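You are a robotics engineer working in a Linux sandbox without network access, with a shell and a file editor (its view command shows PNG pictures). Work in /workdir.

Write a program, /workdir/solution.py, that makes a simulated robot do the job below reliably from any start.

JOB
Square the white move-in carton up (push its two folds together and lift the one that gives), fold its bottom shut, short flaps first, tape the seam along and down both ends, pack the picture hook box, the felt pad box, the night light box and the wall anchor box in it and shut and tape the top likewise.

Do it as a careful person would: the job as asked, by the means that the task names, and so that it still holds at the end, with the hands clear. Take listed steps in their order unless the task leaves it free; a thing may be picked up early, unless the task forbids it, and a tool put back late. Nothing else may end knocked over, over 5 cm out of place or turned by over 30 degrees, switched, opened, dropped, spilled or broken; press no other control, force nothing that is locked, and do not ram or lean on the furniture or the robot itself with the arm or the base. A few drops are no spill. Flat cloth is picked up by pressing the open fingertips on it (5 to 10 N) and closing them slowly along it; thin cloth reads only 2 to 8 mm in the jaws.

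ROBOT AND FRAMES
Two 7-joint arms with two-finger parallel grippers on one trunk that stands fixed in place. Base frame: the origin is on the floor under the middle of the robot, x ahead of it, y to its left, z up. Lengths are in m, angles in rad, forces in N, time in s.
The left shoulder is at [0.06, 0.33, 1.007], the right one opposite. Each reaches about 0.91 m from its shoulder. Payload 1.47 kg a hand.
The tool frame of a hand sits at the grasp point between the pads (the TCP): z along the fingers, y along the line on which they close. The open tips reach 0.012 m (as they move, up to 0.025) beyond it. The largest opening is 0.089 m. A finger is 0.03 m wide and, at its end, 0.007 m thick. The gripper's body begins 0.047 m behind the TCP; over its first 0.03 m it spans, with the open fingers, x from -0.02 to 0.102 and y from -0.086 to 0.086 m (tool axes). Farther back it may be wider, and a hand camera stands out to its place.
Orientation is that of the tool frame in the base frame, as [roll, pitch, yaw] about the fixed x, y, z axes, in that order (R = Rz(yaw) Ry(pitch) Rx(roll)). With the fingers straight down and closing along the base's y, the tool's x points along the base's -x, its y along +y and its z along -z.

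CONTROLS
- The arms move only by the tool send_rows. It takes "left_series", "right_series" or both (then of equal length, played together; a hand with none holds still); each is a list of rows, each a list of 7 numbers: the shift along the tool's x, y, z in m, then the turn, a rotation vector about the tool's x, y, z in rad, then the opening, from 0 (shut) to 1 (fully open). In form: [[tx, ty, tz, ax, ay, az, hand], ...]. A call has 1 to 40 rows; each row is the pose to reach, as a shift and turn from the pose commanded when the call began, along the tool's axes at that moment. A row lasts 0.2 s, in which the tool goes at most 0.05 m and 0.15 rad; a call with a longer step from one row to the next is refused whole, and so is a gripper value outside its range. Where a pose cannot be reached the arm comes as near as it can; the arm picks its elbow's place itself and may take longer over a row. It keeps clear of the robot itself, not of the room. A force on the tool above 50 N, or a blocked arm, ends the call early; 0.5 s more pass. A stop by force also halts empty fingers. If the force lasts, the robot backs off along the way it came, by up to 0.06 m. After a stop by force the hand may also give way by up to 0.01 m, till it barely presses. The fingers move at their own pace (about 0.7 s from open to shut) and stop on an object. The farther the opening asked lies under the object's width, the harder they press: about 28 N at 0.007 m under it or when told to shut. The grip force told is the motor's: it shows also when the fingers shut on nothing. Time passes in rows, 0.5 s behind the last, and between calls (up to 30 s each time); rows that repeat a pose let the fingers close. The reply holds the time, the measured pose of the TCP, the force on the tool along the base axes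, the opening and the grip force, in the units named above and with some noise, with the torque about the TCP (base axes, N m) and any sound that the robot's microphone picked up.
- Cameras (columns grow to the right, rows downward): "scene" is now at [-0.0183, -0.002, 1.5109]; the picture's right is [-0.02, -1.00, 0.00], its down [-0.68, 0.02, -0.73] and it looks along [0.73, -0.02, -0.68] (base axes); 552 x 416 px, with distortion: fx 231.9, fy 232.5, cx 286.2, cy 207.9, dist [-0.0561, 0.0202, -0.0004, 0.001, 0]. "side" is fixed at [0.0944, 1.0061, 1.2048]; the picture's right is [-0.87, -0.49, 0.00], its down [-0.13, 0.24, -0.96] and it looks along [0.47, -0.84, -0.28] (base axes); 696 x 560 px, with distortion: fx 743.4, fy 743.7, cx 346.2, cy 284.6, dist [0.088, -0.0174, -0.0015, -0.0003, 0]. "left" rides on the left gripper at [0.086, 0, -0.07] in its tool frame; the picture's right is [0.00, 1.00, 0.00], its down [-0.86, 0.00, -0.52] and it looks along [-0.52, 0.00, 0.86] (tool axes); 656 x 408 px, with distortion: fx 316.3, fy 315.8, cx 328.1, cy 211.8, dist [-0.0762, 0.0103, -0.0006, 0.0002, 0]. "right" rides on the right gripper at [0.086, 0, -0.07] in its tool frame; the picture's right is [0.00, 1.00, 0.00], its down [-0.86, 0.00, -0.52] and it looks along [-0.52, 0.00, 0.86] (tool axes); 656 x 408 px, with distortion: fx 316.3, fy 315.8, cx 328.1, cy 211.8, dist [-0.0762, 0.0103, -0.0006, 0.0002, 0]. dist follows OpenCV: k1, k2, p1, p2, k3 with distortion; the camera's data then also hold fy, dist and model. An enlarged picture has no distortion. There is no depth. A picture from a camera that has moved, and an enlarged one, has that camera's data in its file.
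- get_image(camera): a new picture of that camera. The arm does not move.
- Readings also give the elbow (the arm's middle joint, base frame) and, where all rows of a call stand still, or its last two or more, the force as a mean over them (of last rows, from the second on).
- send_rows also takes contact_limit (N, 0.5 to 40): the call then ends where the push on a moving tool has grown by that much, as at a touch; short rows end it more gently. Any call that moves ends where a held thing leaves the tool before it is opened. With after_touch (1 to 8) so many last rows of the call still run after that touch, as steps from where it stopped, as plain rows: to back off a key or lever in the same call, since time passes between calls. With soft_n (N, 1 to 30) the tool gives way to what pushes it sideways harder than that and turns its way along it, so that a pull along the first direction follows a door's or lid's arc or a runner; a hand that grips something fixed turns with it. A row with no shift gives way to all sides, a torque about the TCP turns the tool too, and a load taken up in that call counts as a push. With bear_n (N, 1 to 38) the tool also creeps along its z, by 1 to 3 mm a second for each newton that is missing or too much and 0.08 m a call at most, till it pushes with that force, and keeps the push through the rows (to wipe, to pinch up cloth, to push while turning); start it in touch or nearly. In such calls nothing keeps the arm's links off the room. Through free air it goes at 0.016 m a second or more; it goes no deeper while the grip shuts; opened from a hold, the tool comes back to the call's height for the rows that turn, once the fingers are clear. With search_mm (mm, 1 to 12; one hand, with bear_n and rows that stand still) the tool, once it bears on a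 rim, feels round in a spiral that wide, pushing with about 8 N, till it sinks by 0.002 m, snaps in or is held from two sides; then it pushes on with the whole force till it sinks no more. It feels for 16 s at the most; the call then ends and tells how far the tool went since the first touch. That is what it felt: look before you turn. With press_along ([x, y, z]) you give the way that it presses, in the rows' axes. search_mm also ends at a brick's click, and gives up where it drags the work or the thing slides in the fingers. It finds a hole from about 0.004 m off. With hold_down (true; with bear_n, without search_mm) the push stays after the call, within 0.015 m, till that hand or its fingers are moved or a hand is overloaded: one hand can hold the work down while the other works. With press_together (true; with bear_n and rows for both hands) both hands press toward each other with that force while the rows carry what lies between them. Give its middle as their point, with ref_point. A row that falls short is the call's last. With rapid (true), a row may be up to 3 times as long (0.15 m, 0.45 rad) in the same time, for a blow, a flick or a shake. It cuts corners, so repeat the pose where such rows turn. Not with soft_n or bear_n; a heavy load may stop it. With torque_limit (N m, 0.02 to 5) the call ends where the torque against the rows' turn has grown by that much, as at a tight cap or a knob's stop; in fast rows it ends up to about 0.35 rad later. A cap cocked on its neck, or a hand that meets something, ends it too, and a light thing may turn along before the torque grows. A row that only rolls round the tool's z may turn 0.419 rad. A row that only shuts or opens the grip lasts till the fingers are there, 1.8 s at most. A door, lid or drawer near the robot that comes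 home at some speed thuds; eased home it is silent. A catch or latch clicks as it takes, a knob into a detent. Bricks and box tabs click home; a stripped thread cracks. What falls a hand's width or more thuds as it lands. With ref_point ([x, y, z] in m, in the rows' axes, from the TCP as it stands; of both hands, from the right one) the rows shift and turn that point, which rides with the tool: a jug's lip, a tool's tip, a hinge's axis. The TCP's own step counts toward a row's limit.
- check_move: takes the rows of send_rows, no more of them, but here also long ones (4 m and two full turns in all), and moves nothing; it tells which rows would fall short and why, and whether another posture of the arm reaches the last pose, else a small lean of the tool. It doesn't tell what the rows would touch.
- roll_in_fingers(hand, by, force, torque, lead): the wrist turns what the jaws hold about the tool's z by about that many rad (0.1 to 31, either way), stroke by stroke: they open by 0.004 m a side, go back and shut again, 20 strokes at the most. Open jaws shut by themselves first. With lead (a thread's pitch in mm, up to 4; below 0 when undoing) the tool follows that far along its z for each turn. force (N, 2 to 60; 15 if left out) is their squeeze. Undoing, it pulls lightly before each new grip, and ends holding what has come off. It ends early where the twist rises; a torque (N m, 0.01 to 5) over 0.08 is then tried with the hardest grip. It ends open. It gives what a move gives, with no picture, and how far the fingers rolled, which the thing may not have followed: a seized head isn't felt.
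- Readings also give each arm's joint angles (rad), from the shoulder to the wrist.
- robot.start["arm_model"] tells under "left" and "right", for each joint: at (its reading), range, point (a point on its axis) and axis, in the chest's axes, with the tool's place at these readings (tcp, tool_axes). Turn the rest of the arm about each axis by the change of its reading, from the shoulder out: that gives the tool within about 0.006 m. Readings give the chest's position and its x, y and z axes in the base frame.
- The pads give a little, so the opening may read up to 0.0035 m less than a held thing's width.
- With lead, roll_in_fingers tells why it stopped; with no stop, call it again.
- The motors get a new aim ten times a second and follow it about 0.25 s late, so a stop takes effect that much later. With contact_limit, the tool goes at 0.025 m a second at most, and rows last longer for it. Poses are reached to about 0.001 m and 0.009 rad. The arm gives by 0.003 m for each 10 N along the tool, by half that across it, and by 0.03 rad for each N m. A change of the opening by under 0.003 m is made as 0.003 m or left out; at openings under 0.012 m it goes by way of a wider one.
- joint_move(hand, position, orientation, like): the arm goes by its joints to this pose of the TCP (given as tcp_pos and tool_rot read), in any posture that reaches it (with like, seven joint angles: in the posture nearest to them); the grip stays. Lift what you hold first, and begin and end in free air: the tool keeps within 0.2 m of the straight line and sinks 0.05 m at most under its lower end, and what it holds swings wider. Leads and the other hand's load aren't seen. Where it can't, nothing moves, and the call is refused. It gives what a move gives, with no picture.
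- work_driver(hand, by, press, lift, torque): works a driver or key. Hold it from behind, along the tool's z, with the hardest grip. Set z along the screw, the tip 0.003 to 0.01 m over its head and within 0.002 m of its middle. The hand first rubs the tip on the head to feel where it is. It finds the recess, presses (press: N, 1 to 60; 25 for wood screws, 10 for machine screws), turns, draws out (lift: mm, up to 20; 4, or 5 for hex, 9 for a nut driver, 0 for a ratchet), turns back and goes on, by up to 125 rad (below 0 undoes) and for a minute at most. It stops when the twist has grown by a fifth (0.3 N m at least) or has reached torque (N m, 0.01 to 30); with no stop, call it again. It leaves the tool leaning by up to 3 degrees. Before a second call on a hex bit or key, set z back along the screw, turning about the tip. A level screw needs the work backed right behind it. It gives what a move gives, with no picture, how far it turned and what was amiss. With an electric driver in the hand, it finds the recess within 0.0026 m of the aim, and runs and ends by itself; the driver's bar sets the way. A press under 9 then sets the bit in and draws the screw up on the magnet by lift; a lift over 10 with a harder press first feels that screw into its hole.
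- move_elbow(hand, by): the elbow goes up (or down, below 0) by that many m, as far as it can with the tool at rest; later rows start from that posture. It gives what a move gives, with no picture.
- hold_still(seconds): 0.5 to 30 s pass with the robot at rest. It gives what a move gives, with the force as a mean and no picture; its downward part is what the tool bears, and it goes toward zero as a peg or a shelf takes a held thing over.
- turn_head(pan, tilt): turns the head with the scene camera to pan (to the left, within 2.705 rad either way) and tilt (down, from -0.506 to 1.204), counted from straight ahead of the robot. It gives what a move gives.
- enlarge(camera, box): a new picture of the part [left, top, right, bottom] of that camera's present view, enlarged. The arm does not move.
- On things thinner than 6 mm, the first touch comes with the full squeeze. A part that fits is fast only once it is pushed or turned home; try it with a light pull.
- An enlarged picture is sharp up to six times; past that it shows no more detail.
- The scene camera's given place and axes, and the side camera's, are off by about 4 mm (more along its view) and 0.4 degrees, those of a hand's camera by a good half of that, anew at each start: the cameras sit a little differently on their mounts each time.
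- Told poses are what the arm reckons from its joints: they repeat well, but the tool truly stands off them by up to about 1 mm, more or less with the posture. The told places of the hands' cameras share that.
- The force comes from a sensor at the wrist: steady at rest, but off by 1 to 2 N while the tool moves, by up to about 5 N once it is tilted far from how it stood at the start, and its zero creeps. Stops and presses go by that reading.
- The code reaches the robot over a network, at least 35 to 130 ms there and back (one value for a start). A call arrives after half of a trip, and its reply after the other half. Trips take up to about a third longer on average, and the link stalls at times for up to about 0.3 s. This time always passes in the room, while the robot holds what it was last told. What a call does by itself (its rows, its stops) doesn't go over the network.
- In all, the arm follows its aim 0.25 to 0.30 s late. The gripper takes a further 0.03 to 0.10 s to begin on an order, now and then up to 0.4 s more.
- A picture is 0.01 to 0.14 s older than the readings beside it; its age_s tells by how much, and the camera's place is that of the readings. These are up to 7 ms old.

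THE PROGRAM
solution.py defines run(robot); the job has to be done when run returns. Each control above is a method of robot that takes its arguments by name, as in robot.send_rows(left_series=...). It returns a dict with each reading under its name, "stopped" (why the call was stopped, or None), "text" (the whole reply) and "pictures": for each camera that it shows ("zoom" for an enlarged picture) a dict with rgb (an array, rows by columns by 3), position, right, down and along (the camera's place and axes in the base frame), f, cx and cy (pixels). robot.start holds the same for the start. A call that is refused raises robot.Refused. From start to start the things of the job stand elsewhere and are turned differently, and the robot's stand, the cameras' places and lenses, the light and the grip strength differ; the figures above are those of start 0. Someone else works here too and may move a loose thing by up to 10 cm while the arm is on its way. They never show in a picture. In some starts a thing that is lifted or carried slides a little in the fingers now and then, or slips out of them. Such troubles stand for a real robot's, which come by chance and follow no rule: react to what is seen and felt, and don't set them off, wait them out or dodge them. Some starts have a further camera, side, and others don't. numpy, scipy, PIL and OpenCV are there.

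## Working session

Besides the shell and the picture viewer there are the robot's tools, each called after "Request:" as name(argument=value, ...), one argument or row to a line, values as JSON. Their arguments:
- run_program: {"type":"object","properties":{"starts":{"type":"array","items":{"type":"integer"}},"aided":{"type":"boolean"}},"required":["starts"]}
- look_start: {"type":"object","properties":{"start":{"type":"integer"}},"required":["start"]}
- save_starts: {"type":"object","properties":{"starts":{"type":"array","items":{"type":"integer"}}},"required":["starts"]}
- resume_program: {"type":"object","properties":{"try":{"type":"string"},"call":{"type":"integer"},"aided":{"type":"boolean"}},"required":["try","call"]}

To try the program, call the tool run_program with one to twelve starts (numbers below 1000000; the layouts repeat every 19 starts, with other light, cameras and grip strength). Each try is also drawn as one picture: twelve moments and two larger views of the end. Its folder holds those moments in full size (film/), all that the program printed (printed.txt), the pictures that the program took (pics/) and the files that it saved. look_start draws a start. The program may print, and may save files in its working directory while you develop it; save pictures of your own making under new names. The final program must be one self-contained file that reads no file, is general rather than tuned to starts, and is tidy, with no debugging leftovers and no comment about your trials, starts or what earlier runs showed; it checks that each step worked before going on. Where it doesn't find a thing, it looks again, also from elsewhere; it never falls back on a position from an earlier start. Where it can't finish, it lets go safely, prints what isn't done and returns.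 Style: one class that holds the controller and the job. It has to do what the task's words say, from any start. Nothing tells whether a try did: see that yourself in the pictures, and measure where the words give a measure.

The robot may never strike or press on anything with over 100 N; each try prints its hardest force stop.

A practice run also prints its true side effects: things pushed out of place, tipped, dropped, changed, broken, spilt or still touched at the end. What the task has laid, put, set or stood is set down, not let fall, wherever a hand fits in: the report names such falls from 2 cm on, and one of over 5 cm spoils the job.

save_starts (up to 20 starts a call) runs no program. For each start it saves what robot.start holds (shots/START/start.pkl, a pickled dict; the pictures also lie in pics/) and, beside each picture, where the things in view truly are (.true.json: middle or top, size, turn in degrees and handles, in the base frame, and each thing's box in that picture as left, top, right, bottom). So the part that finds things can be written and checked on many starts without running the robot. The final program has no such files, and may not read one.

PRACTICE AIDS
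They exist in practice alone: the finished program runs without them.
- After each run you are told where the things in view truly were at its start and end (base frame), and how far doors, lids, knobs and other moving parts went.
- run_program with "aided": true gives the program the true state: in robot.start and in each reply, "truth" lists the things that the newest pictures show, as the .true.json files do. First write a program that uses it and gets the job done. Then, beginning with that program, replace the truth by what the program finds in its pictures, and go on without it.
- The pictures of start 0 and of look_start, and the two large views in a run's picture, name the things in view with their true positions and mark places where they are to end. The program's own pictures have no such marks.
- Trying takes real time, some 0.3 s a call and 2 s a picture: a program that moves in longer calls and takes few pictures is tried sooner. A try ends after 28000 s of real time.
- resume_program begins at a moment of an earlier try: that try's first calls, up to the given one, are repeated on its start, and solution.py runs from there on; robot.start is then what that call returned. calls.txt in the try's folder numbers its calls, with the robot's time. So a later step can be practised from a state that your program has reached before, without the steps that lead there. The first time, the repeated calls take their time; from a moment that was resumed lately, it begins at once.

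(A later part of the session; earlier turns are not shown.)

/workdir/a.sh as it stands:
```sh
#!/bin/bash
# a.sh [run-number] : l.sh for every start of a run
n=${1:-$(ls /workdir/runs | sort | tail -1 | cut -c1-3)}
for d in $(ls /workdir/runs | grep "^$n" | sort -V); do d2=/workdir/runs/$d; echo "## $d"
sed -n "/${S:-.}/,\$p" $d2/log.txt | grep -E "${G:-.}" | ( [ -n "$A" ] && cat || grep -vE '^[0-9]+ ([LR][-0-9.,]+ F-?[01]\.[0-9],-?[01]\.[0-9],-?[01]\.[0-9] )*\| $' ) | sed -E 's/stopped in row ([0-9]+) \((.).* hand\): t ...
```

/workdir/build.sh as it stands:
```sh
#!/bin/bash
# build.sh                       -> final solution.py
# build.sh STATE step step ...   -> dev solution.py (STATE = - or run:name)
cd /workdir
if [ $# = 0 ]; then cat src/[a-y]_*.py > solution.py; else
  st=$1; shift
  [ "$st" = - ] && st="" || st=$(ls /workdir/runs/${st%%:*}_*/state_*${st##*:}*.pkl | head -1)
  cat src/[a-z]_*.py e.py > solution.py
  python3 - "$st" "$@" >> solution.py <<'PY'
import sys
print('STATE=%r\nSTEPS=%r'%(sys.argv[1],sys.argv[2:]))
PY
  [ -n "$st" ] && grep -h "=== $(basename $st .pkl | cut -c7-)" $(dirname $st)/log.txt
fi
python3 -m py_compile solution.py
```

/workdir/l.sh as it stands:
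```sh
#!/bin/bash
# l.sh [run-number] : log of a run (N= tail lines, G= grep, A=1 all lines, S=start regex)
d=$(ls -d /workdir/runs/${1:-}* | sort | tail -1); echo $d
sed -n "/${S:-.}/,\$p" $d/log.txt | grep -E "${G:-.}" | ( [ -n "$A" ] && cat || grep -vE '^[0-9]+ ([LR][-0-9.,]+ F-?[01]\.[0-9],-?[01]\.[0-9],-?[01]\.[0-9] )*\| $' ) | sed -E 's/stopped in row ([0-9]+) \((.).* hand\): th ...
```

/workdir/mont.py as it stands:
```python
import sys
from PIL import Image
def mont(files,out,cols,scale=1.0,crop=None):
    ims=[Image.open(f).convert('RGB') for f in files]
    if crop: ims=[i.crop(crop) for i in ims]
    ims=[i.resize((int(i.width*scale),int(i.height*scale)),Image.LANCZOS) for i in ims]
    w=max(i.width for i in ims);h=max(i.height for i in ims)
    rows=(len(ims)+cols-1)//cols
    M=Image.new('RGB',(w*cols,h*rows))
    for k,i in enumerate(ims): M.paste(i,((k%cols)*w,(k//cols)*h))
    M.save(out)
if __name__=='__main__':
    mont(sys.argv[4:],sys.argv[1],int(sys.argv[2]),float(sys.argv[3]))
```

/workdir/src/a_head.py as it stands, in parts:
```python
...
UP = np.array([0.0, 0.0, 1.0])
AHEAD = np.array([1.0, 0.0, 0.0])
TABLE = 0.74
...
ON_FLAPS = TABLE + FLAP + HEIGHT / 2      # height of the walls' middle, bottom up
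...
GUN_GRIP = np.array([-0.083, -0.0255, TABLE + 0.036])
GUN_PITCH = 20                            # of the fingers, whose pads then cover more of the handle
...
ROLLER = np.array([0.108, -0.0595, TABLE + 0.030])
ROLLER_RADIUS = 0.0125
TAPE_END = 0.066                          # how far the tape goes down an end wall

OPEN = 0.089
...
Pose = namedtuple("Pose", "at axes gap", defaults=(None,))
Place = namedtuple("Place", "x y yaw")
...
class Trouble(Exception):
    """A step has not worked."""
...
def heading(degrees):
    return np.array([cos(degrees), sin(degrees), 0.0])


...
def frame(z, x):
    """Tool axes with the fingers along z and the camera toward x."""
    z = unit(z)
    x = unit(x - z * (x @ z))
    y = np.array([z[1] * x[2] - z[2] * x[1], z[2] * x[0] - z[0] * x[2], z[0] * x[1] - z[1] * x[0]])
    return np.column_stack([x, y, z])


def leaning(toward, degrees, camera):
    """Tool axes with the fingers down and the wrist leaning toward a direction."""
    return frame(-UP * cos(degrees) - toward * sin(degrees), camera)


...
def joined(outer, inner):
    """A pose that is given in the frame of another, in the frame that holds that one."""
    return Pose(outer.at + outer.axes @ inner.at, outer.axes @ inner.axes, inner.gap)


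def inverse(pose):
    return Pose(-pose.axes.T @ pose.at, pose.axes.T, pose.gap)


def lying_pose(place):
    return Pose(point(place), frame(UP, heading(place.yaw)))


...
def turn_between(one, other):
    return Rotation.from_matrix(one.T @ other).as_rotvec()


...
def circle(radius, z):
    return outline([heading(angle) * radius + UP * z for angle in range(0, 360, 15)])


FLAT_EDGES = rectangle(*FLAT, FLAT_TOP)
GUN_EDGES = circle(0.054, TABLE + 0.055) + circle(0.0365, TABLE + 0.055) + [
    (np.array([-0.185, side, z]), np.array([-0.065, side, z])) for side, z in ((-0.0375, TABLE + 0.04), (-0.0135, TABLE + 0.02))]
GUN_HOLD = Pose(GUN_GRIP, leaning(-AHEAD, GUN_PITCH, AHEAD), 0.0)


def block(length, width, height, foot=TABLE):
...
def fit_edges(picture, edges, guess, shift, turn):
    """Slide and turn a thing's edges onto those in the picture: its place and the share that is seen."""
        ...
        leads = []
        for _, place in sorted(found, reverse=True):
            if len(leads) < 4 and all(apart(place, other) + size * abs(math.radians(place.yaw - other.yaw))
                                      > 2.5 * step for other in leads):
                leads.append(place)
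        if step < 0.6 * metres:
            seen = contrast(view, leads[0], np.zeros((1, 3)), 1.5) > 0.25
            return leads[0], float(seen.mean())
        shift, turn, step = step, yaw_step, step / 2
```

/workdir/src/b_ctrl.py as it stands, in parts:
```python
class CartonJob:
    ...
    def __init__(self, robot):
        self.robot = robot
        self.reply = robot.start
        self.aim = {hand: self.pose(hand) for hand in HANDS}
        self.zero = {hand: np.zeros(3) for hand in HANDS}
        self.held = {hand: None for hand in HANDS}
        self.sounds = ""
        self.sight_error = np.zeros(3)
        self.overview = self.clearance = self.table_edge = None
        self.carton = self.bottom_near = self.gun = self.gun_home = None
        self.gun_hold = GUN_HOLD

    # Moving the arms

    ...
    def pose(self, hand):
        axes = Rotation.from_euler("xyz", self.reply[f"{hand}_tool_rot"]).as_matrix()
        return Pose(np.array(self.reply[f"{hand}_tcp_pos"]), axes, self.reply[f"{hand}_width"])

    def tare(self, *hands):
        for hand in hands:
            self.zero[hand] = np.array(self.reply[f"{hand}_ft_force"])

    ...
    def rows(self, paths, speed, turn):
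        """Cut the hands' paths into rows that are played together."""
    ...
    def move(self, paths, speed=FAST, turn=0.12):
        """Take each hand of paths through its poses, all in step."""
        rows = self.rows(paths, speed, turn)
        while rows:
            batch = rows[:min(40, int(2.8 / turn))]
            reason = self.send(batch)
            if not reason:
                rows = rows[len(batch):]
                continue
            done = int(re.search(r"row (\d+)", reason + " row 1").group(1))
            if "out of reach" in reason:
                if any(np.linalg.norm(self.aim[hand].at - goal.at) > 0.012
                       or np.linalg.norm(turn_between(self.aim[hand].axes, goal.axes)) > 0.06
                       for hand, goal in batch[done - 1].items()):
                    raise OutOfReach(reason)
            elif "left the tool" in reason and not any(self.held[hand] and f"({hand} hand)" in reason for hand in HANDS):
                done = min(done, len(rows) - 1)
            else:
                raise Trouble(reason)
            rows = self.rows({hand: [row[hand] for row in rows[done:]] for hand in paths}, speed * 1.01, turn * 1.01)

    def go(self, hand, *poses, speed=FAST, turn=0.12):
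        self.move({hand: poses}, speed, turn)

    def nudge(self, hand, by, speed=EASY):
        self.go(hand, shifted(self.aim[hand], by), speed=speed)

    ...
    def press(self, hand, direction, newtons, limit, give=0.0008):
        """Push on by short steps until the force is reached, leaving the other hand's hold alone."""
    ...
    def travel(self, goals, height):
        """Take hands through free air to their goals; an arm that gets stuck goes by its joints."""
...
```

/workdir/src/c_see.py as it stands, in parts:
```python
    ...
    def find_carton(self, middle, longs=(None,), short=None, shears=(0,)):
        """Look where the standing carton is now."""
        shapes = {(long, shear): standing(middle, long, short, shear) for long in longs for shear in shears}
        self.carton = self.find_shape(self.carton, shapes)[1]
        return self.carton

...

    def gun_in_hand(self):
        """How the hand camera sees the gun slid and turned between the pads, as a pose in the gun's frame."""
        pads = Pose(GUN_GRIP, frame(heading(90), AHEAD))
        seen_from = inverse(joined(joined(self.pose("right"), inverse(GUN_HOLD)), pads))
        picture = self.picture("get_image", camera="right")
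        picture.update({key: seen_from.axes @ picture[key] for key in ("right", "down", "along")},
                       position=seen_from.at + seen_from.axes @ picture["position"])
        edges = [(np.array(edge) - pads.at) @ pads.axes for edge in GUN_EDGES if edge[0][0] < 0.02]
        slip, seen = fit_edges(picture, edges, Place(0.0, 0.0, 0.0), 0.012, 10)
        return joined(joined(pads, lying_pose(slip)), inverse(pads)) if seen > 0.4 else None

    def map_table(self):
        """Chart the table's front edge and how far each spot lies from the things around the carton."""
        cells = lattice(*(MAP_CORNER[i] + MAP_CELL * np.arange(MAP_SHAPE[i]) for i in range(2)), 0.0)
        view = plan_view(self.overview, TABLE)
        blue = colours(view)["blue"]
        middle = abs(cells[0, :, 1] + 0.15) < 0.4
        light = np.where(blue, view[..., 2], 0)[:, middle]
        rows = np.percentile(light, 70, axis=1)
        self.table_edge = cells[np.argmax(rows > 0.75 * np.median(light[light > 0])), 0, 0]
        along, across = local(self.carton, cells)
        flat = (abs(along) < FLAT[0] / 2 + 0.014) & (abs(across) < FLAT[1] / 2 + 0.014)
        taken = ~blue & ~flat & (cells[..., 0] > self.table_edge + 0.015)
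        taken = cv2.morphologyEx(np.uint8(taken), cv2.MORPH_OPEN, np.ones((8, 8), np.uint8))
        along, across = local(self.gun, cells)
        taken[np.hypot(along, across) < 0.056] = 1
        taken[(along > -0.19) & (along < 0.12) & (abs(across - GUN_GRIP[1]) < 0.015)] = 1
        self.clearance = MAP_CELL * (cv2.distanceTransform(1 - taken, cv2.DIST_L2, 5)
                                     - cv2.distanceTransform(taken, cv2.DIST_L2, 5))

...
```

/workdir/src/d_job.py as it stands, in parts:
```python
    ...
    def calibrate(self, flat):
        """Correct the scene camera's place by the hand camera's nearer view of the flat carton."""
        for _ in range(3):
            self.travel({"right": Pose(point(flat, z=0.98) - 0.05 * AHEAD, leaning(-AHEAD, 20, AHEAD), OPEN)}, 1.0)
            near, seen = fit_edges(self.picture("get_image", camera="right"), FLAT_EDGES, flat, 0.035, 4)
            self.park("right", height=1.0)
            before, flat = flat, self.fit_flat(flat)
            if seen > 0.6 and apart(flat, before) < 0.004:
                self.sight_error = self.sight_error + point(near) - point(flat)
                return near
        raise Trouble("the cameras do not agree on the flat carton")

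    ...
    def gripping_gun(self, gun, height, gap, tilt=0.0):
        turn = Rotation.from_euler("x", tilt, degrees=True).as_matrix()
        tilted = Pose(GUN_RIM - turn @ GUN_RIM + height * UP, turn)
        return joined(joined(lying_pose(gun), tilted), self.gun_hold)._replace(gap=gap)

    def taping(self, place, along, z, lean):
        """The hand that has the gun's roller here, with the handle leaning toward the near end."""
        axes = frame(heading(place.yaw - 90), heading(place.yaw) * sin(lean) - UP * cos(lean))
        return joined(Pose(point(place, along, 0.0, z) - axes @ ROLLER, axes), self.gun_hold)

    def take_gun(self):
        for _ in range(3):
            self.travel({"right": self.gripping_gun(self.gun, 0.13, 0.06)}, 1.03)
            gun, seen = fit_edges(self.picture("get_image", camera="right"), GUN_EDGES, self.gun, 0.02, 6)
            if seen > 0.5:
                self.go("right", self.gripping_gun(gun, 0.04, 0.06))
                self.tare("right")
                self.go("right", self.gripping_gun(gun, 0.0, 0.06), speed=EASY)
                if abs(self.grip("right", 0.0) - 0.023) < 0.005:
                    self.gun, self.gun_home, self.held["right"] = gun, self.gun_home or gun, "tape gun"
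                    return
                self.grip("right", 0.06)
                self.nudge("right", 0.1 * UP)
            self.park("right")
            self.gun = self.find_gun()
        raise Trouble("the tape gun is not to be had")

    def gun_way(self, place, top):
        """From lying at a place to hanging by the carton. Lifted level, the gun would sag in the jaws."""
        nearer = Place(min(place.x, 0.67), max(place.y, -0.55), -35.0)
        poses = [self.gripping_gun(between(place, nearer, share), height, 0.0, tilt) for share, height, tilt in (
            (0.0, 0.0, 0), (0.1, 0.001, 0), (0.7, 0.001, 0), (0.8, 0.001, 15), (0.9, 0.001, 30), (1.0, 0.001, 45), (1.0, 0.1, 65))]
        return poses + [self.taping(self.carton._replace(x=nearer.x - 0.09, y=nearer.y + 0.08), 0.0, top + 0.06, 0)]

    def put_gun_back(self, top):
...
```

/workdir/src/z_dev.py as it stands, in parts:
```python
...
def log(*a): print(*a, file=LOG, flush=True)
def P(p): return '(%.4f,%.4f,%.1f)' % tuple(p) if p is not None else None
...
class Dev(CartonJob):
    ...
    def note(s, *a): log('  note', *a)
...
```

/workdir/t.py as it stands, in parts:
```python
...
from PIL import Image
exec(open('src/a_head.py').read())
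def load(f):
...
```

```bash
cd /workdir; S='=== 8_' W=150 ./a.sh
```

```text
## 059_start5
=== 8_take_gun call 107 t=243 carton (0.6220,-0.1150,-23.4) L0.8,0.4,-0.1,1.8,-0.2,0.5,0.5 R0.5,-0.1,-0.5,1.9,0.4,1.1,1.8
  fit 38 (0.7604,-0.6178,0.9) -> (0.7533,-0.6125,0.8) seen 1.00 0.2s
112 R0.670,-0.639,0.776 F-0.1,1.3,-1.1 w0.0219 | gun=0.719,-0.621,0.769/1/0
=== 9_find_carton call 112 t=253 carton (0.6220,-0.1150,-23.4) L0.8,0.4,-0.1,1.8,-0.2,0.5,0.5 R-0.2,0.8,-0.4,1.5,0.8,0.6,-1.0
113 enlarge | inhand=48,-18,6/0
  fit 39 (0.6220,-0.1150,-23.4) -> (0.6275,-0.1140,-23.9) seen 0.82 0.2s
=== 10_lay_tape call 113 t=253 carton (0.6275,-0.1140,-23.9) L0.8,0.4,-0.1,1.8,-0.2,0.5,0.5 R-0.2,0.8,-0.4,1.5,0.8,0.6,-1.0
114 R0.589,-0.519,1.060 F0.1,-1.4,4.2 w0.0219 | inhand=50,-18,6/0
115 R0.783,-0.189,1.149 F0.1,-1.3,4.5 w0.0219 | inhand=48,-18,6/0
116 R0.783,-0.189,1.042 F0.4,-2.1,4.1 w0.0219 | inhand=54,-16,8/2
117 R0.779,-0.187,1.042 F-0.8,0.0,0.6 w0.0219 | inhand=54,-18,8/2
118 R0.777,-0.186,1.043 F-0.5,0.4,0.3 w0.0219 | inhand=54,-16,8/1
119 R0.774,-0.185,1.043 F-1.4,0.8,0.3 w0.0219 | inhand=54,-18,6/2
120 R0.772,-0.184,1.043 F-2.1,1.4,0.2 w0.0219 | inhand=54,-18,8/2
121 R0.772,-0.184,1.042 F-2.4,1.5,0.3 w0.0219 | 
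122 R0.769,-0.183,1.043 F-3.9,2.5,-0.1 w0.0219 | 
123 R0.766,-0.183,1.043 F-4.3,2.4,0.8 w0.0225 | 
124 R0.764,-0.182,1.044 F-5.4,2.6,0.1 w0.0225 | 
125 R0.764,-0.182,1.109 F-4.2,2.3,0.6 w0.0228 heard: rip, rip | inhand=54,-20,6/2
126 R0.749,-0.173,1.127 F-1.3,0.6,-6.2 w0.0219 heard: rip | rbf=92 inhand=54,-18,6/2
127 R0.729,-0.165,1.127 F-1.3,0.7,-6.8 w0.0219 heard: rip | inhand=54,-18,8/2
128 R0.683,-0.145,1.127 F-1.2,1.0,-7.1 w0.0219 heard: rip, rip | inhand=54,-18,6/1
129 L0.567,-0.091,0.959 F0.0,0.4,0.3 | C=0.597,-0.185,0.866/-24/90 inhand=54,-18,8/2
132 L0.638,-0.041,0.940 F1.3,-0.4,-4.5 | 
133 L0.638,-0.041,0.940 F4.3,-2.2,-10.7 | C=0.597,-0.186,0.866/-24/90 ktf=1
134 L0.638,-0.041,0.940 F5.9,-2.6,-15.8 | 
135 R0.471,-0.051,1.101 F-0.8,1.6,-6.9 w0.0225 heard: rip, rip, rip, rip, rip | inhand=54,-18,6/0
136 R0.439,-0.037,1.090 F-0.7,0.8,-1.7 w0.0219 heard: rip | inhand=54,-18,6/1
137 R0.425,-0.030,1.090 F-0.6,0.9,-2.4 w0.0219 | inhand=54,-18,6/0
138 R0.406,-0.022,1.071 F-0.3,0.7,-0.3 w0.0219 | 
139 R0.409,-0.023,1.071 F2.3,-1.0,-0.2 w0.0219 | C=0.598,-0.187,0.866/-24/90 inhand=54,-16,6/0
140 L0.639,-0.042,0.939 F3.3,-1.3,-15.2 R0.410,-0.024,1.071 F2.5,-1.0,0.0 w0.0225 | inhand=54,-16,6/1
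141 R0.412,-0.024,1.071 F3.1,-1.0,-0.3 w0.0225 | inhand=56,-16,6/0
142 R0.413,-0.025,1.070 F3.3,-1.7,-0.2 w0.0225 heard: rip | C=0.599,-0.187,0.866/-24/90
143 R0.416,-0.026,1.070 F3.2,-1.8,0.1 w0.0228 | 
144 R0.419,-0.027,1.070 F3.2,-1.7,-0.1 w0.0237 | inhand=56,-14,4/0
145 L0.640,-0.042,0.940 F-1.2,1.2,-13.8 R0.418,-0.026,1.012 F7.4,-3.1,-3.9 w0.0237 heard: snap, rip, snap | C=0.601,-0.187,0.866/-23/90 inhand=56,-14,
146 L0.642,-0.042,0.940 F-4.3,2.0,-12.9 R0.426,-0.029,1.019 F11.1,-4.1,-5.4 w0.0240 | C=0.604,-0.187,0.866/-23/90 ktf=2
147 R0.434,-0.031,1.026 F12.4,-4.6,-7.7 w0.0243 | inhand=54,-12,4/-2
148 R0.441,-0.034,1.032 F13.9,-5.4,-10.8 w0.0252 | inhand=56,-12,4/-2
149 R0.449,-0.037,1.038 F12.8,-6.2,-12.7 w0.0261 | inhand=54,-12,4/-2
150 R0.402,-0.021,1.013 F-0.2,0.2,0.1 w0.0219 | inhand=52,-18,6/0
File "solution.py", line 1182, in lay_tape <run_path>.Trouble: the tape is not cut
=== fail call 150 t=317 carton (0.6275,-0.1140,-23.9) L0.2,0.8,0.2,1.0,0.5,1.3,-0.1 R0.2,-0.5,0.5,2.7,2.6,0.6,-0.1
151 enlarge | inhand=52,-18,6/-1
## 059_start15
=== 8_take_gun call 118 t=255 carton (0.6175,-0.1265,-18.0) L1.4,0.5,-0.7,1.8,0.2,0.5,0.4 R-0.3,-0.0,0.2,1.9,0.5,1.2,1.6
  fit 40 (0.7535,-0.6680,0.9) -> (0.7551,-0.6662,0.3) seen 1.00 0.2s
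123 R0.672,-0.692,0.775 F0.7,-0.2,-0.2 w0.0220 | gun=0.719,-0.674,0.769/0/0
=== 9_find_carton call 123 t=266 carton (0.6175,-0.1265,-18.0) L1.4,0.5,-0.7,1.8,0.2,0.5,0.4 R-0.7,0.9,0.2,1.4,0.1,0.6,-0.7
124 enlarge | inhand=48,-18,6/0
  fit 41 (0.6175,-0.1265,-18.0) -> (0.6215,-0.1270,-19.7) seen 0.66 0.2s
=== 10_lay_tape call 124 t=266 carton (0.6215,-0.1270,-19.7) L1.4,0.5,-0.7,1.8,0.2,0.5,0.4 R-0.7,0.9,0.2,1.4,0.1,0.6,-0.7
125 R0.589,-0.518,1.060 F2.5,-0.5,3.7 w0.0220 | inhand=52,-18,10/6
126 R0.782,-0.191,1.149 F2.3,-1.2,2.5 w0.0220 | 
127 R0.782,-0.191,1.044 F2.2,-0.7,2.5 w0.0220 | 
128 R0.778,-0.191,1.044 F-0.1,0.1,0.0 w0.0220 | 
129 R0.775,-0.189,1.044 F0.1,-0.4,0.1 w0.0220 | inhand=52,-18,12/6
130 R0.772,-0.188,1.043 F-0.6,0.0,0.1 w0.0220 | 
131 R0.769,-0.187,1.044 F-2.4,0.8,0.0 w0.0220 | inhand=52,-18,10/6
132 R0.769,-0.187,1.044 F-2.4,1.0,0.3 w0.0220 | inhand=52,-18,12/7
133 R0.767,-0.187,1.044 F-3.0,1.1,0.1 w0.0220 | inhand=52,-18,12/6
134 R0.765,-0.187,1.044 F-3.8,1.6,0.6 w0.0220 | inhand=52,-18,12/7
135 R0.763,-0.186,1.044 F-4.9,1.9,-0.1 w0.0225 | inhand=52,-18,10/6
136 R0.761,-0.186,1.045 F-5.9,2.2,0.3 w0.0225 | inhand=52,-18,12/7
137 R0.760,-0.185,1.111 F-4.7,2.0,-1.2 w0.0227 | inhand=50,-18,12/7
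File "solution.py", line 1156, in lay_tape File "solution.py", line 1146, in listen <run_path>.Trouble: no tape comes off on the far wall
=== fail call 137 t=289 carton (0.6215,-0.1270,-19.7) L1.4,0.5,-0.7,1.8,0.2,0.5,0.4 R-0.6,0.7,0.9,1.3,0.7,0.9,1.5
```

```bash
cd /workdir; python3 mont.py v/a.png 2 1.2 $(ls runs/059_start15/pics/*zoom.png | tail -1) $(ls runs/059_start5/pics/*zoom.png | tail -1) $(ls runs/056_start5/pics/*right.png | tail -7 | head -1) $(ls runs/059_start5/pics/*right.png | tail -1)
```

```text
(no output)
```

View /workdir/v/a.png

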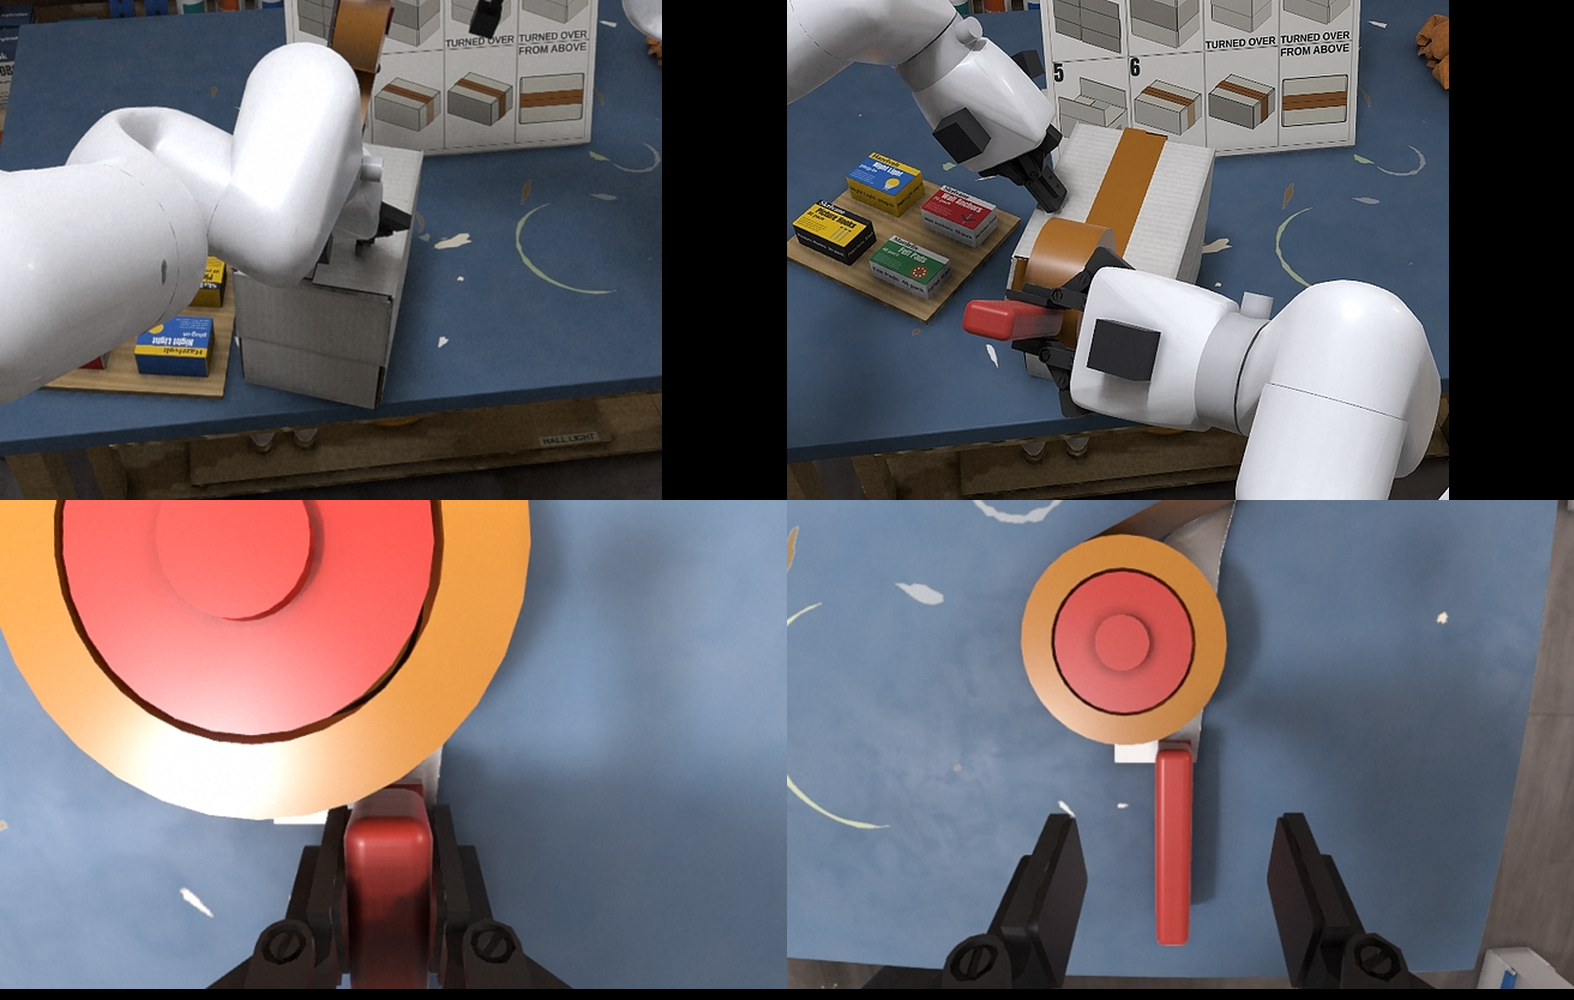

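```bash
cd /workdir; python3 - <<'E'
p='src/c_see.py'; s=open(p).read()
old=s[s.index('    def gun_in_hand(self):'):s.index('    def map_table(self):')]
new='''    def find_roll(self):
        """Where the hand camera sees the held gun's roll, in the plane of the pads."""
        seen_from = inverse(joined(joined(self.pose("right"), inverse(GUN_HOLD)), GUN_PADS))
        picture = self.picture("get_image", camera="right")
        picture.update({key: seen_from.axes @ picture[key] for key in ("right", "down", "along")},
                       position=seen_from.at + seen_from.axes @ picture["position"])
        edges = [(np.array(edge) - GUN_PADS.at) @ GUN_PADS.axes for edge in ROLL_EDGES if edge[0][0] < 0.0]
        roll, seen = fit_edges(picture, edges, Place(0.0, 0.0, 0.0), 0.018, 0)
        if seen < 0.5:
            raise Trouble("the tape gun hangs askew in the hand")
        return roll

    def check_hold(self):
        """Allow for how far the gun has slid and turned between the pads since it was taken."""
        roll = self.find_roll()
        slip = Place(roll.x - self.first_roll.x, 0.0, math.degrees((roll.y - self.first_roll.y) / ROLL_LEVER))
        self.gun_hold = joined(joined(GUN_PADS, inverse(lying_pose(slip))), joined(inverse(GUN_PADS), GUN_HOLD))
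        self.note('slip', P(slip))

'''
s=s.replace(old,new); open(p,'w').write(s)
p='src/a_head.py'; s=open(p).read()
s=s.replace('''GUN_EDGES = circle(0.054, TABLE + 0.055) + circle(0.0365, TABLE + 0.055) + [
''','''ROLL_EDGES = circle(0.054, TABLE + 0.055) + circle(0.0365, TABLE + 0.055)
GUN_EDGES = ROLL_EDGES + [
''')
s=s.replace('''GUN_HOLD = Pose(GUN_GRIP, leaning(-AHEAD, GUN_PITCH, AHEAD), 0.0)
''','''GUN_HOLD = Pose(GUN_GRIP, leaning(-AHEAD, GUN_PITCH, AHEAD), 0.0)
GUN_PADS = Pose(GUN_GRIP, frame(heading(90), AHEAD))
''')
s=s.replace('''ROLLER_RADIUS = 0.0125
''','''ROLLER_RADIUS = 0.0125
ROLL_LEVER = 0.062                        # from the pads to the part of the roll that the hand camera sees
''')
open(p,'w').write(s)
p='src/d_job.py'; s=open(p).read()
s=s.replace('''self.held["right"] = gun, self.gun_home or gun, "tape gun"
''','''self.held["right"] = gun, self.gun_home or gun, "tape gun"
                    self.first_roll = self.find_roll()
''')
s=s.replace('''        for _ in range(3):
            self.travel({"right": self.gripping_gun(self.gun, 0.13''','''        self.gun_hold = GUN_HOLD
        for _ in range(3):
            self.travel({"right": self.gripping_gun(self.gun, 0.13''')
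open(p,'w').write(s)
p='src/b_ctrl.py'; s=open(p).read()
s=s.replace("self.gun_home = None\n","self.gun_home = self.first_roll = None\n")
open(p,'w').write(s)
E
cat > e.py <<'E'
def exp(j):
    top=.9187; end=.12425
    for N in (1.2,2.0,2.8):
        j.take_gun(); log('TRY',N); place=j.find_carton(ON_FLAPS); way=heading(place.yaw)
        j.go('right',*j.gun_way(j.gun,top),j.taping(place, end + 0.014, top + 0.04, 0),speed=.03,turn=.09)
        j.check_hold()
        j.go("right", j.taping(place, end + 0.014, top - TAPE_END, 0), speed=0.02); j.check_hold(); j.go("right", j.taping(place, end + 0.014, top - TAPE_END, 0)); j.tare('right')
        j.press('right',-way,N,0.035,0.002)
        j.nudge('right',UP*0.06,.006)
        j.nudge('right',way*0.025,.006); j.nudge('right',UP*0.12);  j.check_hold()
        j.put_gun_back(top)
E
./build.sh 059_start15:8_take 'exp(j)' 2>&1; ls runs | tail -3; sed -i 's|runs/${st%%:\*}_\*/|runs/${st%%:*}*/|' build.sh; ./build.sh 059_start15:8_take 'exp(j)'
```

```text
ls: cannot access '/workdir/runs/059_start15_*/state_*8_take*.pkl': No such file or directory
058_start5
059_start15
059_start5
=== 8_take_gun call 118 t=255 carton (0.6175,-0.1265,-18.0) L1.4,0.5,-0.7,1.8,0.2,0.5,0.4 R-0.3,-0.0,0.2,1.9,0.5,1.2,1.6
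```

Request:
resume_program(
  try="059_start15",
  call=118,
  aided=true,
)

```text
start 15: the program ran to its end; ended at 324 s after 62 calls; force stops 0; side effects: mk carton back bottom is still touched; mk carton front bottom is still touched; mk gun is still touched; picture: runs/060_start15/film.png
truly, at the start (base frame, m): white move-in carton middle [0.709, -0.347, 0.742], turned 90.0 degrees; picture hook box middle [0.682, 0.032, 0.766], turned 79.0 degrees; white move-in carton inside top [0.754, -0.347, 0.818], turned 90.0 degrees; felt pad box middle [0.704, 0.145, 0.763], turned 79.0 degrees; night light box middle [0.584, 0.05, 0.768], turned 79.0 degrees; wall anchor box middle [0.606, 0.164, 0.765], turned 79.0 degrees; spares board middle [0.644, 0.098, 0.744], turned 79.0 degrees; white move-in carton back top flap middle [0.62, -0.197, 0.751], turned to 0.0 degrees (shut 90.0, open 0.0); white move-in carton right top flap middle [0.624, -0.162, 0.744], turned to -0.0 degrees (shut 90.0, open 0.0); white move-in carton front top flap middle [0.62, -0.347, 0.742], turned to 0.0 degrees (shut 90.0, open 0.0); white move-in carton left top flap middle [0.624, -0.382, 0.748], turned to 0.0 degrees (shut 90.0, open 0.0); white move-in carton back wall middle [0.709, -0.197, 0.751], turned to 178.0 degrees (shut 90.0, open 0.0)
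truly, at the end (base frame, m): white move-in carton middle [0.653, -0.055, 0.866], turned 160.0 degrees; picture hook box middle [0.682, 0.032, 0.766], turned 79.0 degrees; white move-in carton inside top [0.627, -0.127, 0.911], turned 160.0 degrees; felt pad box middle [0.704, 0.145, 0.763], turned 79.0 degrees; night light box middle [0.584, 0.05, 0.768], turned 79.0 degrees; wall anchor box middle [0.606, 0.164, 0.765], turned 79.0 degrees; white move-in carton right bottom flap middle [0.555, -0.103, 0.909], turned to 95.6 degrees (shut 90.0, open 0.0); white move-in carton back bottom flap middle [0.609, -0.162, 0.917], turned to 90.5 degrees (shut 90.0, open 0.0); red tape gun middle [0.808, -0.194, 1.168], turned 79.0 degrees; white move-in carton front bottom flap middle [0.64, -0.091, 0.917], turned to 90.4 degrees (shut 90.0, open 0.0); white move-in carton right wall middle [0.519, -0.089, 0.866], turned to 87.8 degrees (shut 90.0, open 0.0); white move-in carton back wall middle [0.596, -0.198, 0.866], turned to 92.2 degrees (shut 90.0, open 0.0); white move-in carton left bottom flap middle [0.694, -0.15, 0.912], turned to 91.7 degrees (shut 90.0, open 0.0); white move-in carton right top flap middle [0.519, -0.089, 0.782], turned to -0.0 degrees (shut 90.0, open 0.0); white move-in carton back top flap middle [0.596, -0.197, 0.778], turned to 0.8 degrees (shut 90.0, open 0.0); white move-in carton left wall middle [0.73, -0.164, 0.866], turned to 87.8 degrees (shut 90.0, open 0.0)
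truly, parts that move: white move-in carton back top flap turns from 90 (shut) to 0 (open) degrees: 0 at the start, 0 to 4.2 on the way, 0.8 at the end; white move-in carton right top flap turns from 90 (shut) to 0 (open) degrees: -0 at the start, -0.1 to -0 on the way, -0 at the end; white move-in carton front top flap turns from 90 (shut) to 0 (open) degrees: 0 at the start, -0.4 to 2.6 on the way, 2 at the end; white move-in carton left top flap turns from 90 (shut) to 0 (open) degrees: 0 at the start, 0 to 0 on the way, 0 at the end; white move-in carton back wall turns from 90 (shut) to 0 (open) degrees: 178 at the start, 46.4 to 178 on the way, 92.2 at the end; white move-in carton left wall turns from 90 (shut) to 0 (open) degrees: 2 at the start, 2 to 133.6 on the way, 87.8 at the end; white move-in carton right wall turns from 90 (shut) to 0 (open) degrees: 2 at the start, 2 to 133.6 on the way, 87.8 at the end; white move-in carton back bottom flap turns from 90 (shut) to 0 (open) degrees: 0 at the start, -0.2 to 90.5 on the way, 90.5 at the end
```

```bash
cd /workdir; W=130 N=90 ./l.sh
```

```text
/workdir/runs/060_start15
=== 0_exp call 118 t=255 carton (0.6175,-0.1265,-18.0) L1.4,0.5,-0.7,1.8,0.2,0.5,0.4 R-0.3,-0.0,0.2,1.9,0.5,1.2,1.6
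119 R0.671,-0.695,0.905 F-0.1,0.8,0.7 | C=0.653,-0.055,0.866/160/90 kbf=90 ktf=1 fbf=90 lbf=92 lw=88 rbf=96 pad=0.704,0.145,0.763/
  fit 1 (0.7535,-0.6680,0.9) -> (0.7558,-0.6662,0.3) seen 1.00 0.5s
123 R0.673,-0.692,0.775 F0.3,0.3,0.6 w0.0220 | gun=0.719,-0.674,0.769/0/0
124 get_image | inhand=46,-18,6/0
  fit 2 (0.0000,0.0000,0.0) -> (-0.0012,-0.0029,2.4) seen 0.98 0.3s
TRY 1.2
  fit 3 (0.6175,-0.1265,-18.0) -> (0.6215,-0.1270,-19.7) seen 0.68 0.2s
126 R0.589,-0.519,1.060 F2.8,-0.4,4.0 w0.0220 | inhand=50,-18,10/6
127 R0.782,-0.192,1.150 F2.5,-0.9,3.3 w0.0220 | inhand=52,-16,10/6
128 get_image | inhand=52,-16,12/6
  fit 4 (0.0000,0.0000,0.0) -> (0.0060,0.0029,1.7) seen 0.87 0.2s
  note slip (0.0072,0.0000,5.4)
129 R0.783,-0.192,1.050 F2.2,-0.8,3.5 w0.0220 | inhand=52,-18,10/6
  fit 5 (0.0000,0.0000,0.0) -> (0.0045,0.0003,5.0) seen 0.94 0.2s
  note slip (0.0057,0.0000,3.0)
131 R0.782,-0.191,1.049 F2.9,-1.0,3.6 w0.0220 | inhand=50,-18,10/6
132 R0.780,-0.191,1.049 F-0.9,-0.3,-0.1 w0.0220 | 
133 R0.780,-0.190,1.049 F-0.5,0.1,-0.1 w0.0220 | 
134 R0.778,-0.190,1.049 F-0.8,0.2,0.0 w0.0220 | 
135 R0.778,-0.190,1.050 F-0.6,0.1,0.0 w0.0220 | inhand=50,-18,12/6
136 R0.776,-0.189,1.049 F-0.8,0.2,-0.1 w0.0220 | inhand=50,-18,10/6
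137 R0.776,-0.189,1.049 F-0.7,0.1,-0.1 w0.0220 | inhand=50,-18,12/6
138 R0.774,-0.189,1.049 F-0.5,0.0,0.0 w0.0220 | inhand=50,-18,10/6
139 R0.773,-0.188,1.050 F-0.8,0.1,0.0 w0.0220 | inhand=52,-18,12/6
140 R0.772,-0.188,1.049 F-0.6,0.2,0.0 w0.0220 | inhand=50,-16,10/6
141 R0.771,-0.188,1.050 F-1.4,0.4,0.0 w0.0220 | inhand=52,-18,10/6
142 R0.772,-0.188,1.049 F-1.7,0.4,0.1 w0.0220 | inhand=50,-18,10/6
143 R0.773,-0.187,1.049 F-1.3,0.4,0.1 w0.0220 | 
144 R0.772,-0.188,1.109 F-0.8,0.1,-0.2 w0.0220 | 
145 R0.796,-0.197,1.108 F-0.5,0.0,-0.1 w0.0220 | 
146 R0.795,-0.196,1.201 F-0.4,0.2,-0.2 w0.0220 right hand out of reach, approached as far as the arm can: row 9 (row 9: the arm is
147 R0.795,-0.196,1.204 F-0.5,0.2,0.0 w0.0220 right hand out of reach, approached as far as the arm can: row 1 (row 1: the arm is 
148 R0.794,-0.195,1.206 F-0.5,-1.1,-0.2 w0.0220 right hand out of reach, approached as far as the arm can: row 1 (row 1: the arm i
149 R0.793,-0.195,1.208 F-0.4,0.0,0.0 w0.0220 right hand out of reach, approached as far as the arm can: row 1 (row 1: the arm is 
150 R0.793,-0.196,1.210 F-0.9,0.1,0.2 w0.0220 right hand out of reach, approached as far as the arm can: row 1 (row 1: the arm is 
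151 R0.793,-0.195,1.212 F-0.3,0.1,-0.3 w0.0220 right hand out of reach, approached as far as the arm can: row 1 (row 1: the arm is
152 R0.792,-0.195,1.212 F-0.6,0.0,0.0 w0.0220 right hand out of reach, approached as far as the arm can: row 1 (row 1: the arm is 
153 R0.792,-0.195,1.214 F-0.5,0.2,-0.2 w0.0220 right hand out of reach, approached as far as the arm can: row 1 (row 1: the arm is
154 R0.791,-0.195,1.214 F-0.3,0.1,-0.1 w0.0220 right hand out of reach, approached as far as the arm can: row 1 (row 1: the arm is
155 R0.791,-0.195,1.214 F-0.4,0.1,-0.2 w0.0220 right hand out of reach, approached as far as the arm can: row 1 (row 1: the arm is
156 R0.792,-0.195,1.215 F-0.5,0.2,-0.2 w0.0220 right hand out of reach, approached as far as the arm can: row 1 (row 1: the arm is
157 R0.792,-0.195,1.214 F-0.6,0.2,-0.1 w0.0220 right hand out of reach, approached as far as the arm can: row 1 (row 1: the arm is
158 R0.791,-0.196,1.216 F-0.5,0.2,0.0 w0.0220 right hand out of reach, approached as far as the arm can: row 1 (row 1: the arm is 
159 R0.791,-0.195,1.215 F-0.4,-0.1,0.3 w0.0220 right hand out of reach, approached as far as the arm can: row 1 (row 1: the arm is
160 R0.791,-0.196,1.216 F-0.6,0.1,0.0 w0.0220 right hand out of reach, approached as far as the arm can: row 1 (row 1: the arm is 
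161 R0.791,-0.195,1.216 F-0.3,0.0,-0.2 w0.0220 right hand out of reach, approached as far as the arm can: row 1 (row 1: the arm is
162 R0.791,-0.195,1.216 F-0.4,0.2,0.0 w0.0220 right hand out of reach, approached as far as the arm can: row 1 (row 1: the arm is 
163 R0.791,-0.195,1.216 F-0.6,0.1,0.0 w0.0220 right hand out of reach, approached as far as the arm can: row 1 (row 1: the arm is 
164 R0.790,-0.196,1.216 F-0.5,0.0,-0.1 w0.0220 right hand out of reach, approached as far as the arm can: row 1 (row 1: the arm is
165 R0.790,-0.196,1.216 F-0.5,0.0,-0.1 w0.0220 right hand out of reach, approached as far as the arm can: row 1 (row 1: the arm is
166 R0.790,-0.196,1.216 F-0.6,0.1,-0.1 w0.0220 right hand out of reach, approached as far as the arm can: row 1 (row 1: the arm is
167 R0.790,-0.196,1.216 F-0.6,0.1,-0.1 w0.0220 right hand out of reach, approached as far as the arm can: row 1 (row 1: the arm is
168 R0.790,-0.196,1.217 F-0.6,0.2,-0.2 w0.0220 right hand out of reach, approached as far as the arm can: row 1 (row 1: the arm is
169 R0.790,-0.195,1.217 F-0.6,0.1,-0.1 w0.0220 right hand out of reach, approached as far as the arm can: row 1 (row 1: the arm is
170 R0.790,-0.196,1.217 F-0.6,0.2,-0.2 w0.0220 right hand out of reach, approached as far as the arm can: row 1 (row 1: the arm is
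171 R0.790,-0.196,1.218 F-0.5,0.0,-0.1 w0.0220 right hand out of reach, approached as far as the arm can: row 1 (row 1: the arm is
172 R0.790,-0.196,1.218 F-0.6,0.0,-0.2 w0.0220 right hand out of reach, approached as far as the arm can: row 1 (row 1: the arm is
173 R0.790,-0.196,1.218 F-0.7,0.1,-0.2 w0.0220 right hand out of reach, approached as far as the arm can: row 1 (row 1: the arm is
174 R0.790,-0.196,1.218 F-0.5,0.1,-0.2 w0.0220 right hand out of reach, approached as far as the arm can: row 1 (row 1: the arm is
175 R0.790,-0.196,1.218 F-0.3,0.0,-0.1 w0.0220 right hand out of reach, approached as far as the arm can: row 1 (row 1: the arm is
176 R0.790,-0.196,1.218 F-0.4,-0.1,0.0 w0.0220 right hand out of reach, approached as far as the arm can: row 1 (row 1: the arm is
177 R0.790,-0.196,1.218 F-0.3,0.1,0.0 w0.0220 right hand out of reach, approached as far as the arm can: row 1 (row 1: the arm is 
178 R0.789,-0.196,1.219 F-0.6,0.0,-0.1 w0.0220 right hand out of reach, approached as far as the arm can: row 1 (row 1: the arm is
179 R0.789,-0.196,1.219 F-0.6,0.0,-0.2 w0.0220 right hand out of reach, approached as far as the arm can: row 1 (row 1: the arm is
File "solution.py", line 1295, in exp File "solution.py", line 475, in nudge File "solution.py", line 472, in go File "solution.py
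=== fail call 179 t=324 carton (0.6215,-0.1270,-19.7) L1.4,0.5,-0.7,1.8,0.2,0.5,0.4 R-0.3,1.0,0.8,0.4,0.4,1.3,2.0
```

```bash
cd /workdir; python3 - <<'E'
p='src/a_head.py'; s=open(p).read()
s=s.replace("shift, turn, step = step, yaw_step, step / 2","shift, turn, step = step, yaw_step * (turn > 0), step / 2")
open(p,'w').write(s)
p='src/b_ctrl.py'; s=open(p).read()
s=s.replace('''        rows = self.rows(paths, speed, turn)
        while rows:''','''        rows, shortfalls = self.rows(paths, speed, turn), 0
        while rows:''')
s=s.replace('''                if any(np.linalg.norm(self.aim[hand].at - goal.at) > 0.012
                       or np.linalg.norm(turn_between(self.aim[hand].axes, goal.axes)) > 0.06
                       for hand, goal in batch[done - 1].items()):
''','''                shortfalls += 1
                if shortfalls > 8 or any(np.linalg.norm(self.aim[hand].at - goal.at) > 0.012
                                         or np.linalg.norm(turn_between(self.aim[hand].axes, goal.axes)) > 0.06
                                         for hand, goal in batch[done - 1].items()):
''')
open(p,'w').write(s)
E
sed -i 's/for N in (1.2,2.0,2.8)/for N in (2.2,2.9,3.6)/; s/j.nudge(.right.,way\*0.025,.006); j.nudge(.right.,UP\*0.12);/j.nudge("right",way*0.012,.006); j.nudge("right",UP*0.05);j.nudge("right",-way*0.05);/; s/j.press(.right.,-way,N,0.035,0.002)/j.nudge("right",-way*0.01); j.press("right",-way,N,0.035,0.0016)/' e.py; ./build.sh 059_start15:8_take 'exp(j)'
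```

```text
=== 8_take_gun call 118 t=255 carton (0.6175,-0.1265,-18.0) L1.4,0.5,-0.7,1.8,0.2,0.5,0.4 R-0.3,-0.0,0.2,1.9,0.5,1.2,1.6
```

Request:
resume_program(
  try="059_start15",
  call=118,
  aided=true,
)

```text
start 15: the program ran to its end; ended at 410 s after 77 calls; force stops 0; side effects: mk carton back bottom is still touched; mk carton front bottom is still touched; picture: runs/061_start15/film.png
truly, at the start (base frame, m): white move-in carton middle [0.709, -0.347, 0.742], turned 90.0 degrees; picture hook box middle [0.682, 0.032, 0.766], turned 79.0 degrees; white move-in carton inside top [0.754, -0.347, 0.818], turned 90.0 degrees; felt pad box middle [0.704, 0.145, 0.763], turned 79.0 degrees; night light box middle [0.584, 0.05, 0.768], turned 79.0 degrees; wall anchor box middle [0.606, 0.164, 0.765], turned 79.0 degrees; spares board middle [0.644, 0.098, 0.744], turned 79.0 degrees; white move-in carton back top flap middle [0.62, -0.197, 0.751], turned to 0.0 degrees (shut 90.0, open 0.0); white move-in carton right top flap middle [0.624, -0.162, 0.744], turned to -0.0 degrees (shut 90.0, open 0.0); white move-in carton front top flap middle [0.62, -0.347, 0.742], turned to 0.0 degrees (shut 90.0, open 0.0); white move-in carton left top flap middle [0.624, -0.382, 0.748], turned to 0.0 degrees (shut 90.0, open 0.0); white move-in carton back wall middle [0.709, -0.197, 0.751], turned to 178.0 degrees (shut 90.0, open 0.0)
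truly, at the end (base frame, m): white move-in carton middle [0.653, -0.055, 0.866], turned 160.0 degrees; picture hook box middle [0.682, 0.032, 0.766], turned 79.0 degrees; white move-in carton inside top [0.627, -0.127, 0.911], turned 160.0 degrees; felt pad box middle [0.704, 0.145, 0.763], turned 79.0 degrees; night light box middle [0.584, 0.05, 0.768], turned 79.0 degrees; wall anchor box middle [0.606, 0.164, 0.765], turned 79.0 degrees; white move-in carton right bottom flap middle [0.555, -0.103, 0.909], turned to 95.6 degrees (shut 90.0, open 0.0); white move-in carton back bottom flap middle [0.609, -0.162, 0.917], turned to 90.5 degrees (shut 90.0, open 0.0); white move-in carton front bottom flap middle [0.64, -0.091, 0.917], turned to 90.4 degrees (shut 90.0, open 0.0); white move-in carton right wall middle [0.519, -0.089, 0.866], turned to 87.8 degrees (shut 90.0, open 0.0); white move-in carton back wall middle [0.596, -0.198, 0.866], turned to 92.2 degrees (shut 90.0, open 0.0); white move-in carton left bottom flap middle [0.695, -0.15, 0.912], turned to 91.7 degrees (shut 90.0, open 0.0); red tape gun middle [0.723, -0.675, 0.769], turned 0.0 degrees; white move-in carton right top flap middle [0.519, -0.089, 0.782], turned to -0.0 degrees (shut 90.0, open 0.0); white move-in carton back top flap middle [0.597, -0.198, 0.778], turned to 0.7 degrees (shut 90.0, open 0.0); white move-in carton left wall middle [0.73, -0.164, 0.866], turned to 87.8 degrees (shut 90.0, open 0.0)
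truly, parts that move: white move-in carton back top flap turns from 90 (shut) to 0 (open) degrees: 0 at the start, 0 to 0.8 on the way, 0.7 at the end; white move-in carton right top flap turns from 90 (shut) to 0 (open) degrees: -0 at the start, -0.1 to -0 on the way, -0 at the end; white move-in carton front top flap turns from 90 (shut) to 0 (open) degrees: 0 at the start, 0 to 0 on the way, 0 at the end; white move-in carton left top flap turns from 90 (shut) to 0 (open) degrees: 0 at the start, 0 to 0 on the way, 0 at the end; white move-in carton back wall turns from 90 (shut) to 0 (open) degrees: 178 at the start, 92.1 to 178 on the way, 92.2 at the end; white move-in carton right bottom flap turns from 90 (shut) to 0 (open) degrees: 95.6 at the start, 95.6 to 95.6 on the way, 95.6 at the end; white move-in carton back bottom flap turns from 90 (shut) to 0 (open) degrees: 90.5 at the start, 90.5 to 90.5 on the way, 90.5 at the end; white move-in carton front bottom flap turns from 90 (shut) to 0 (open) degrees: 90.4 at the start, 90.4 to 90.4 on the way, 90.4 at the end
```

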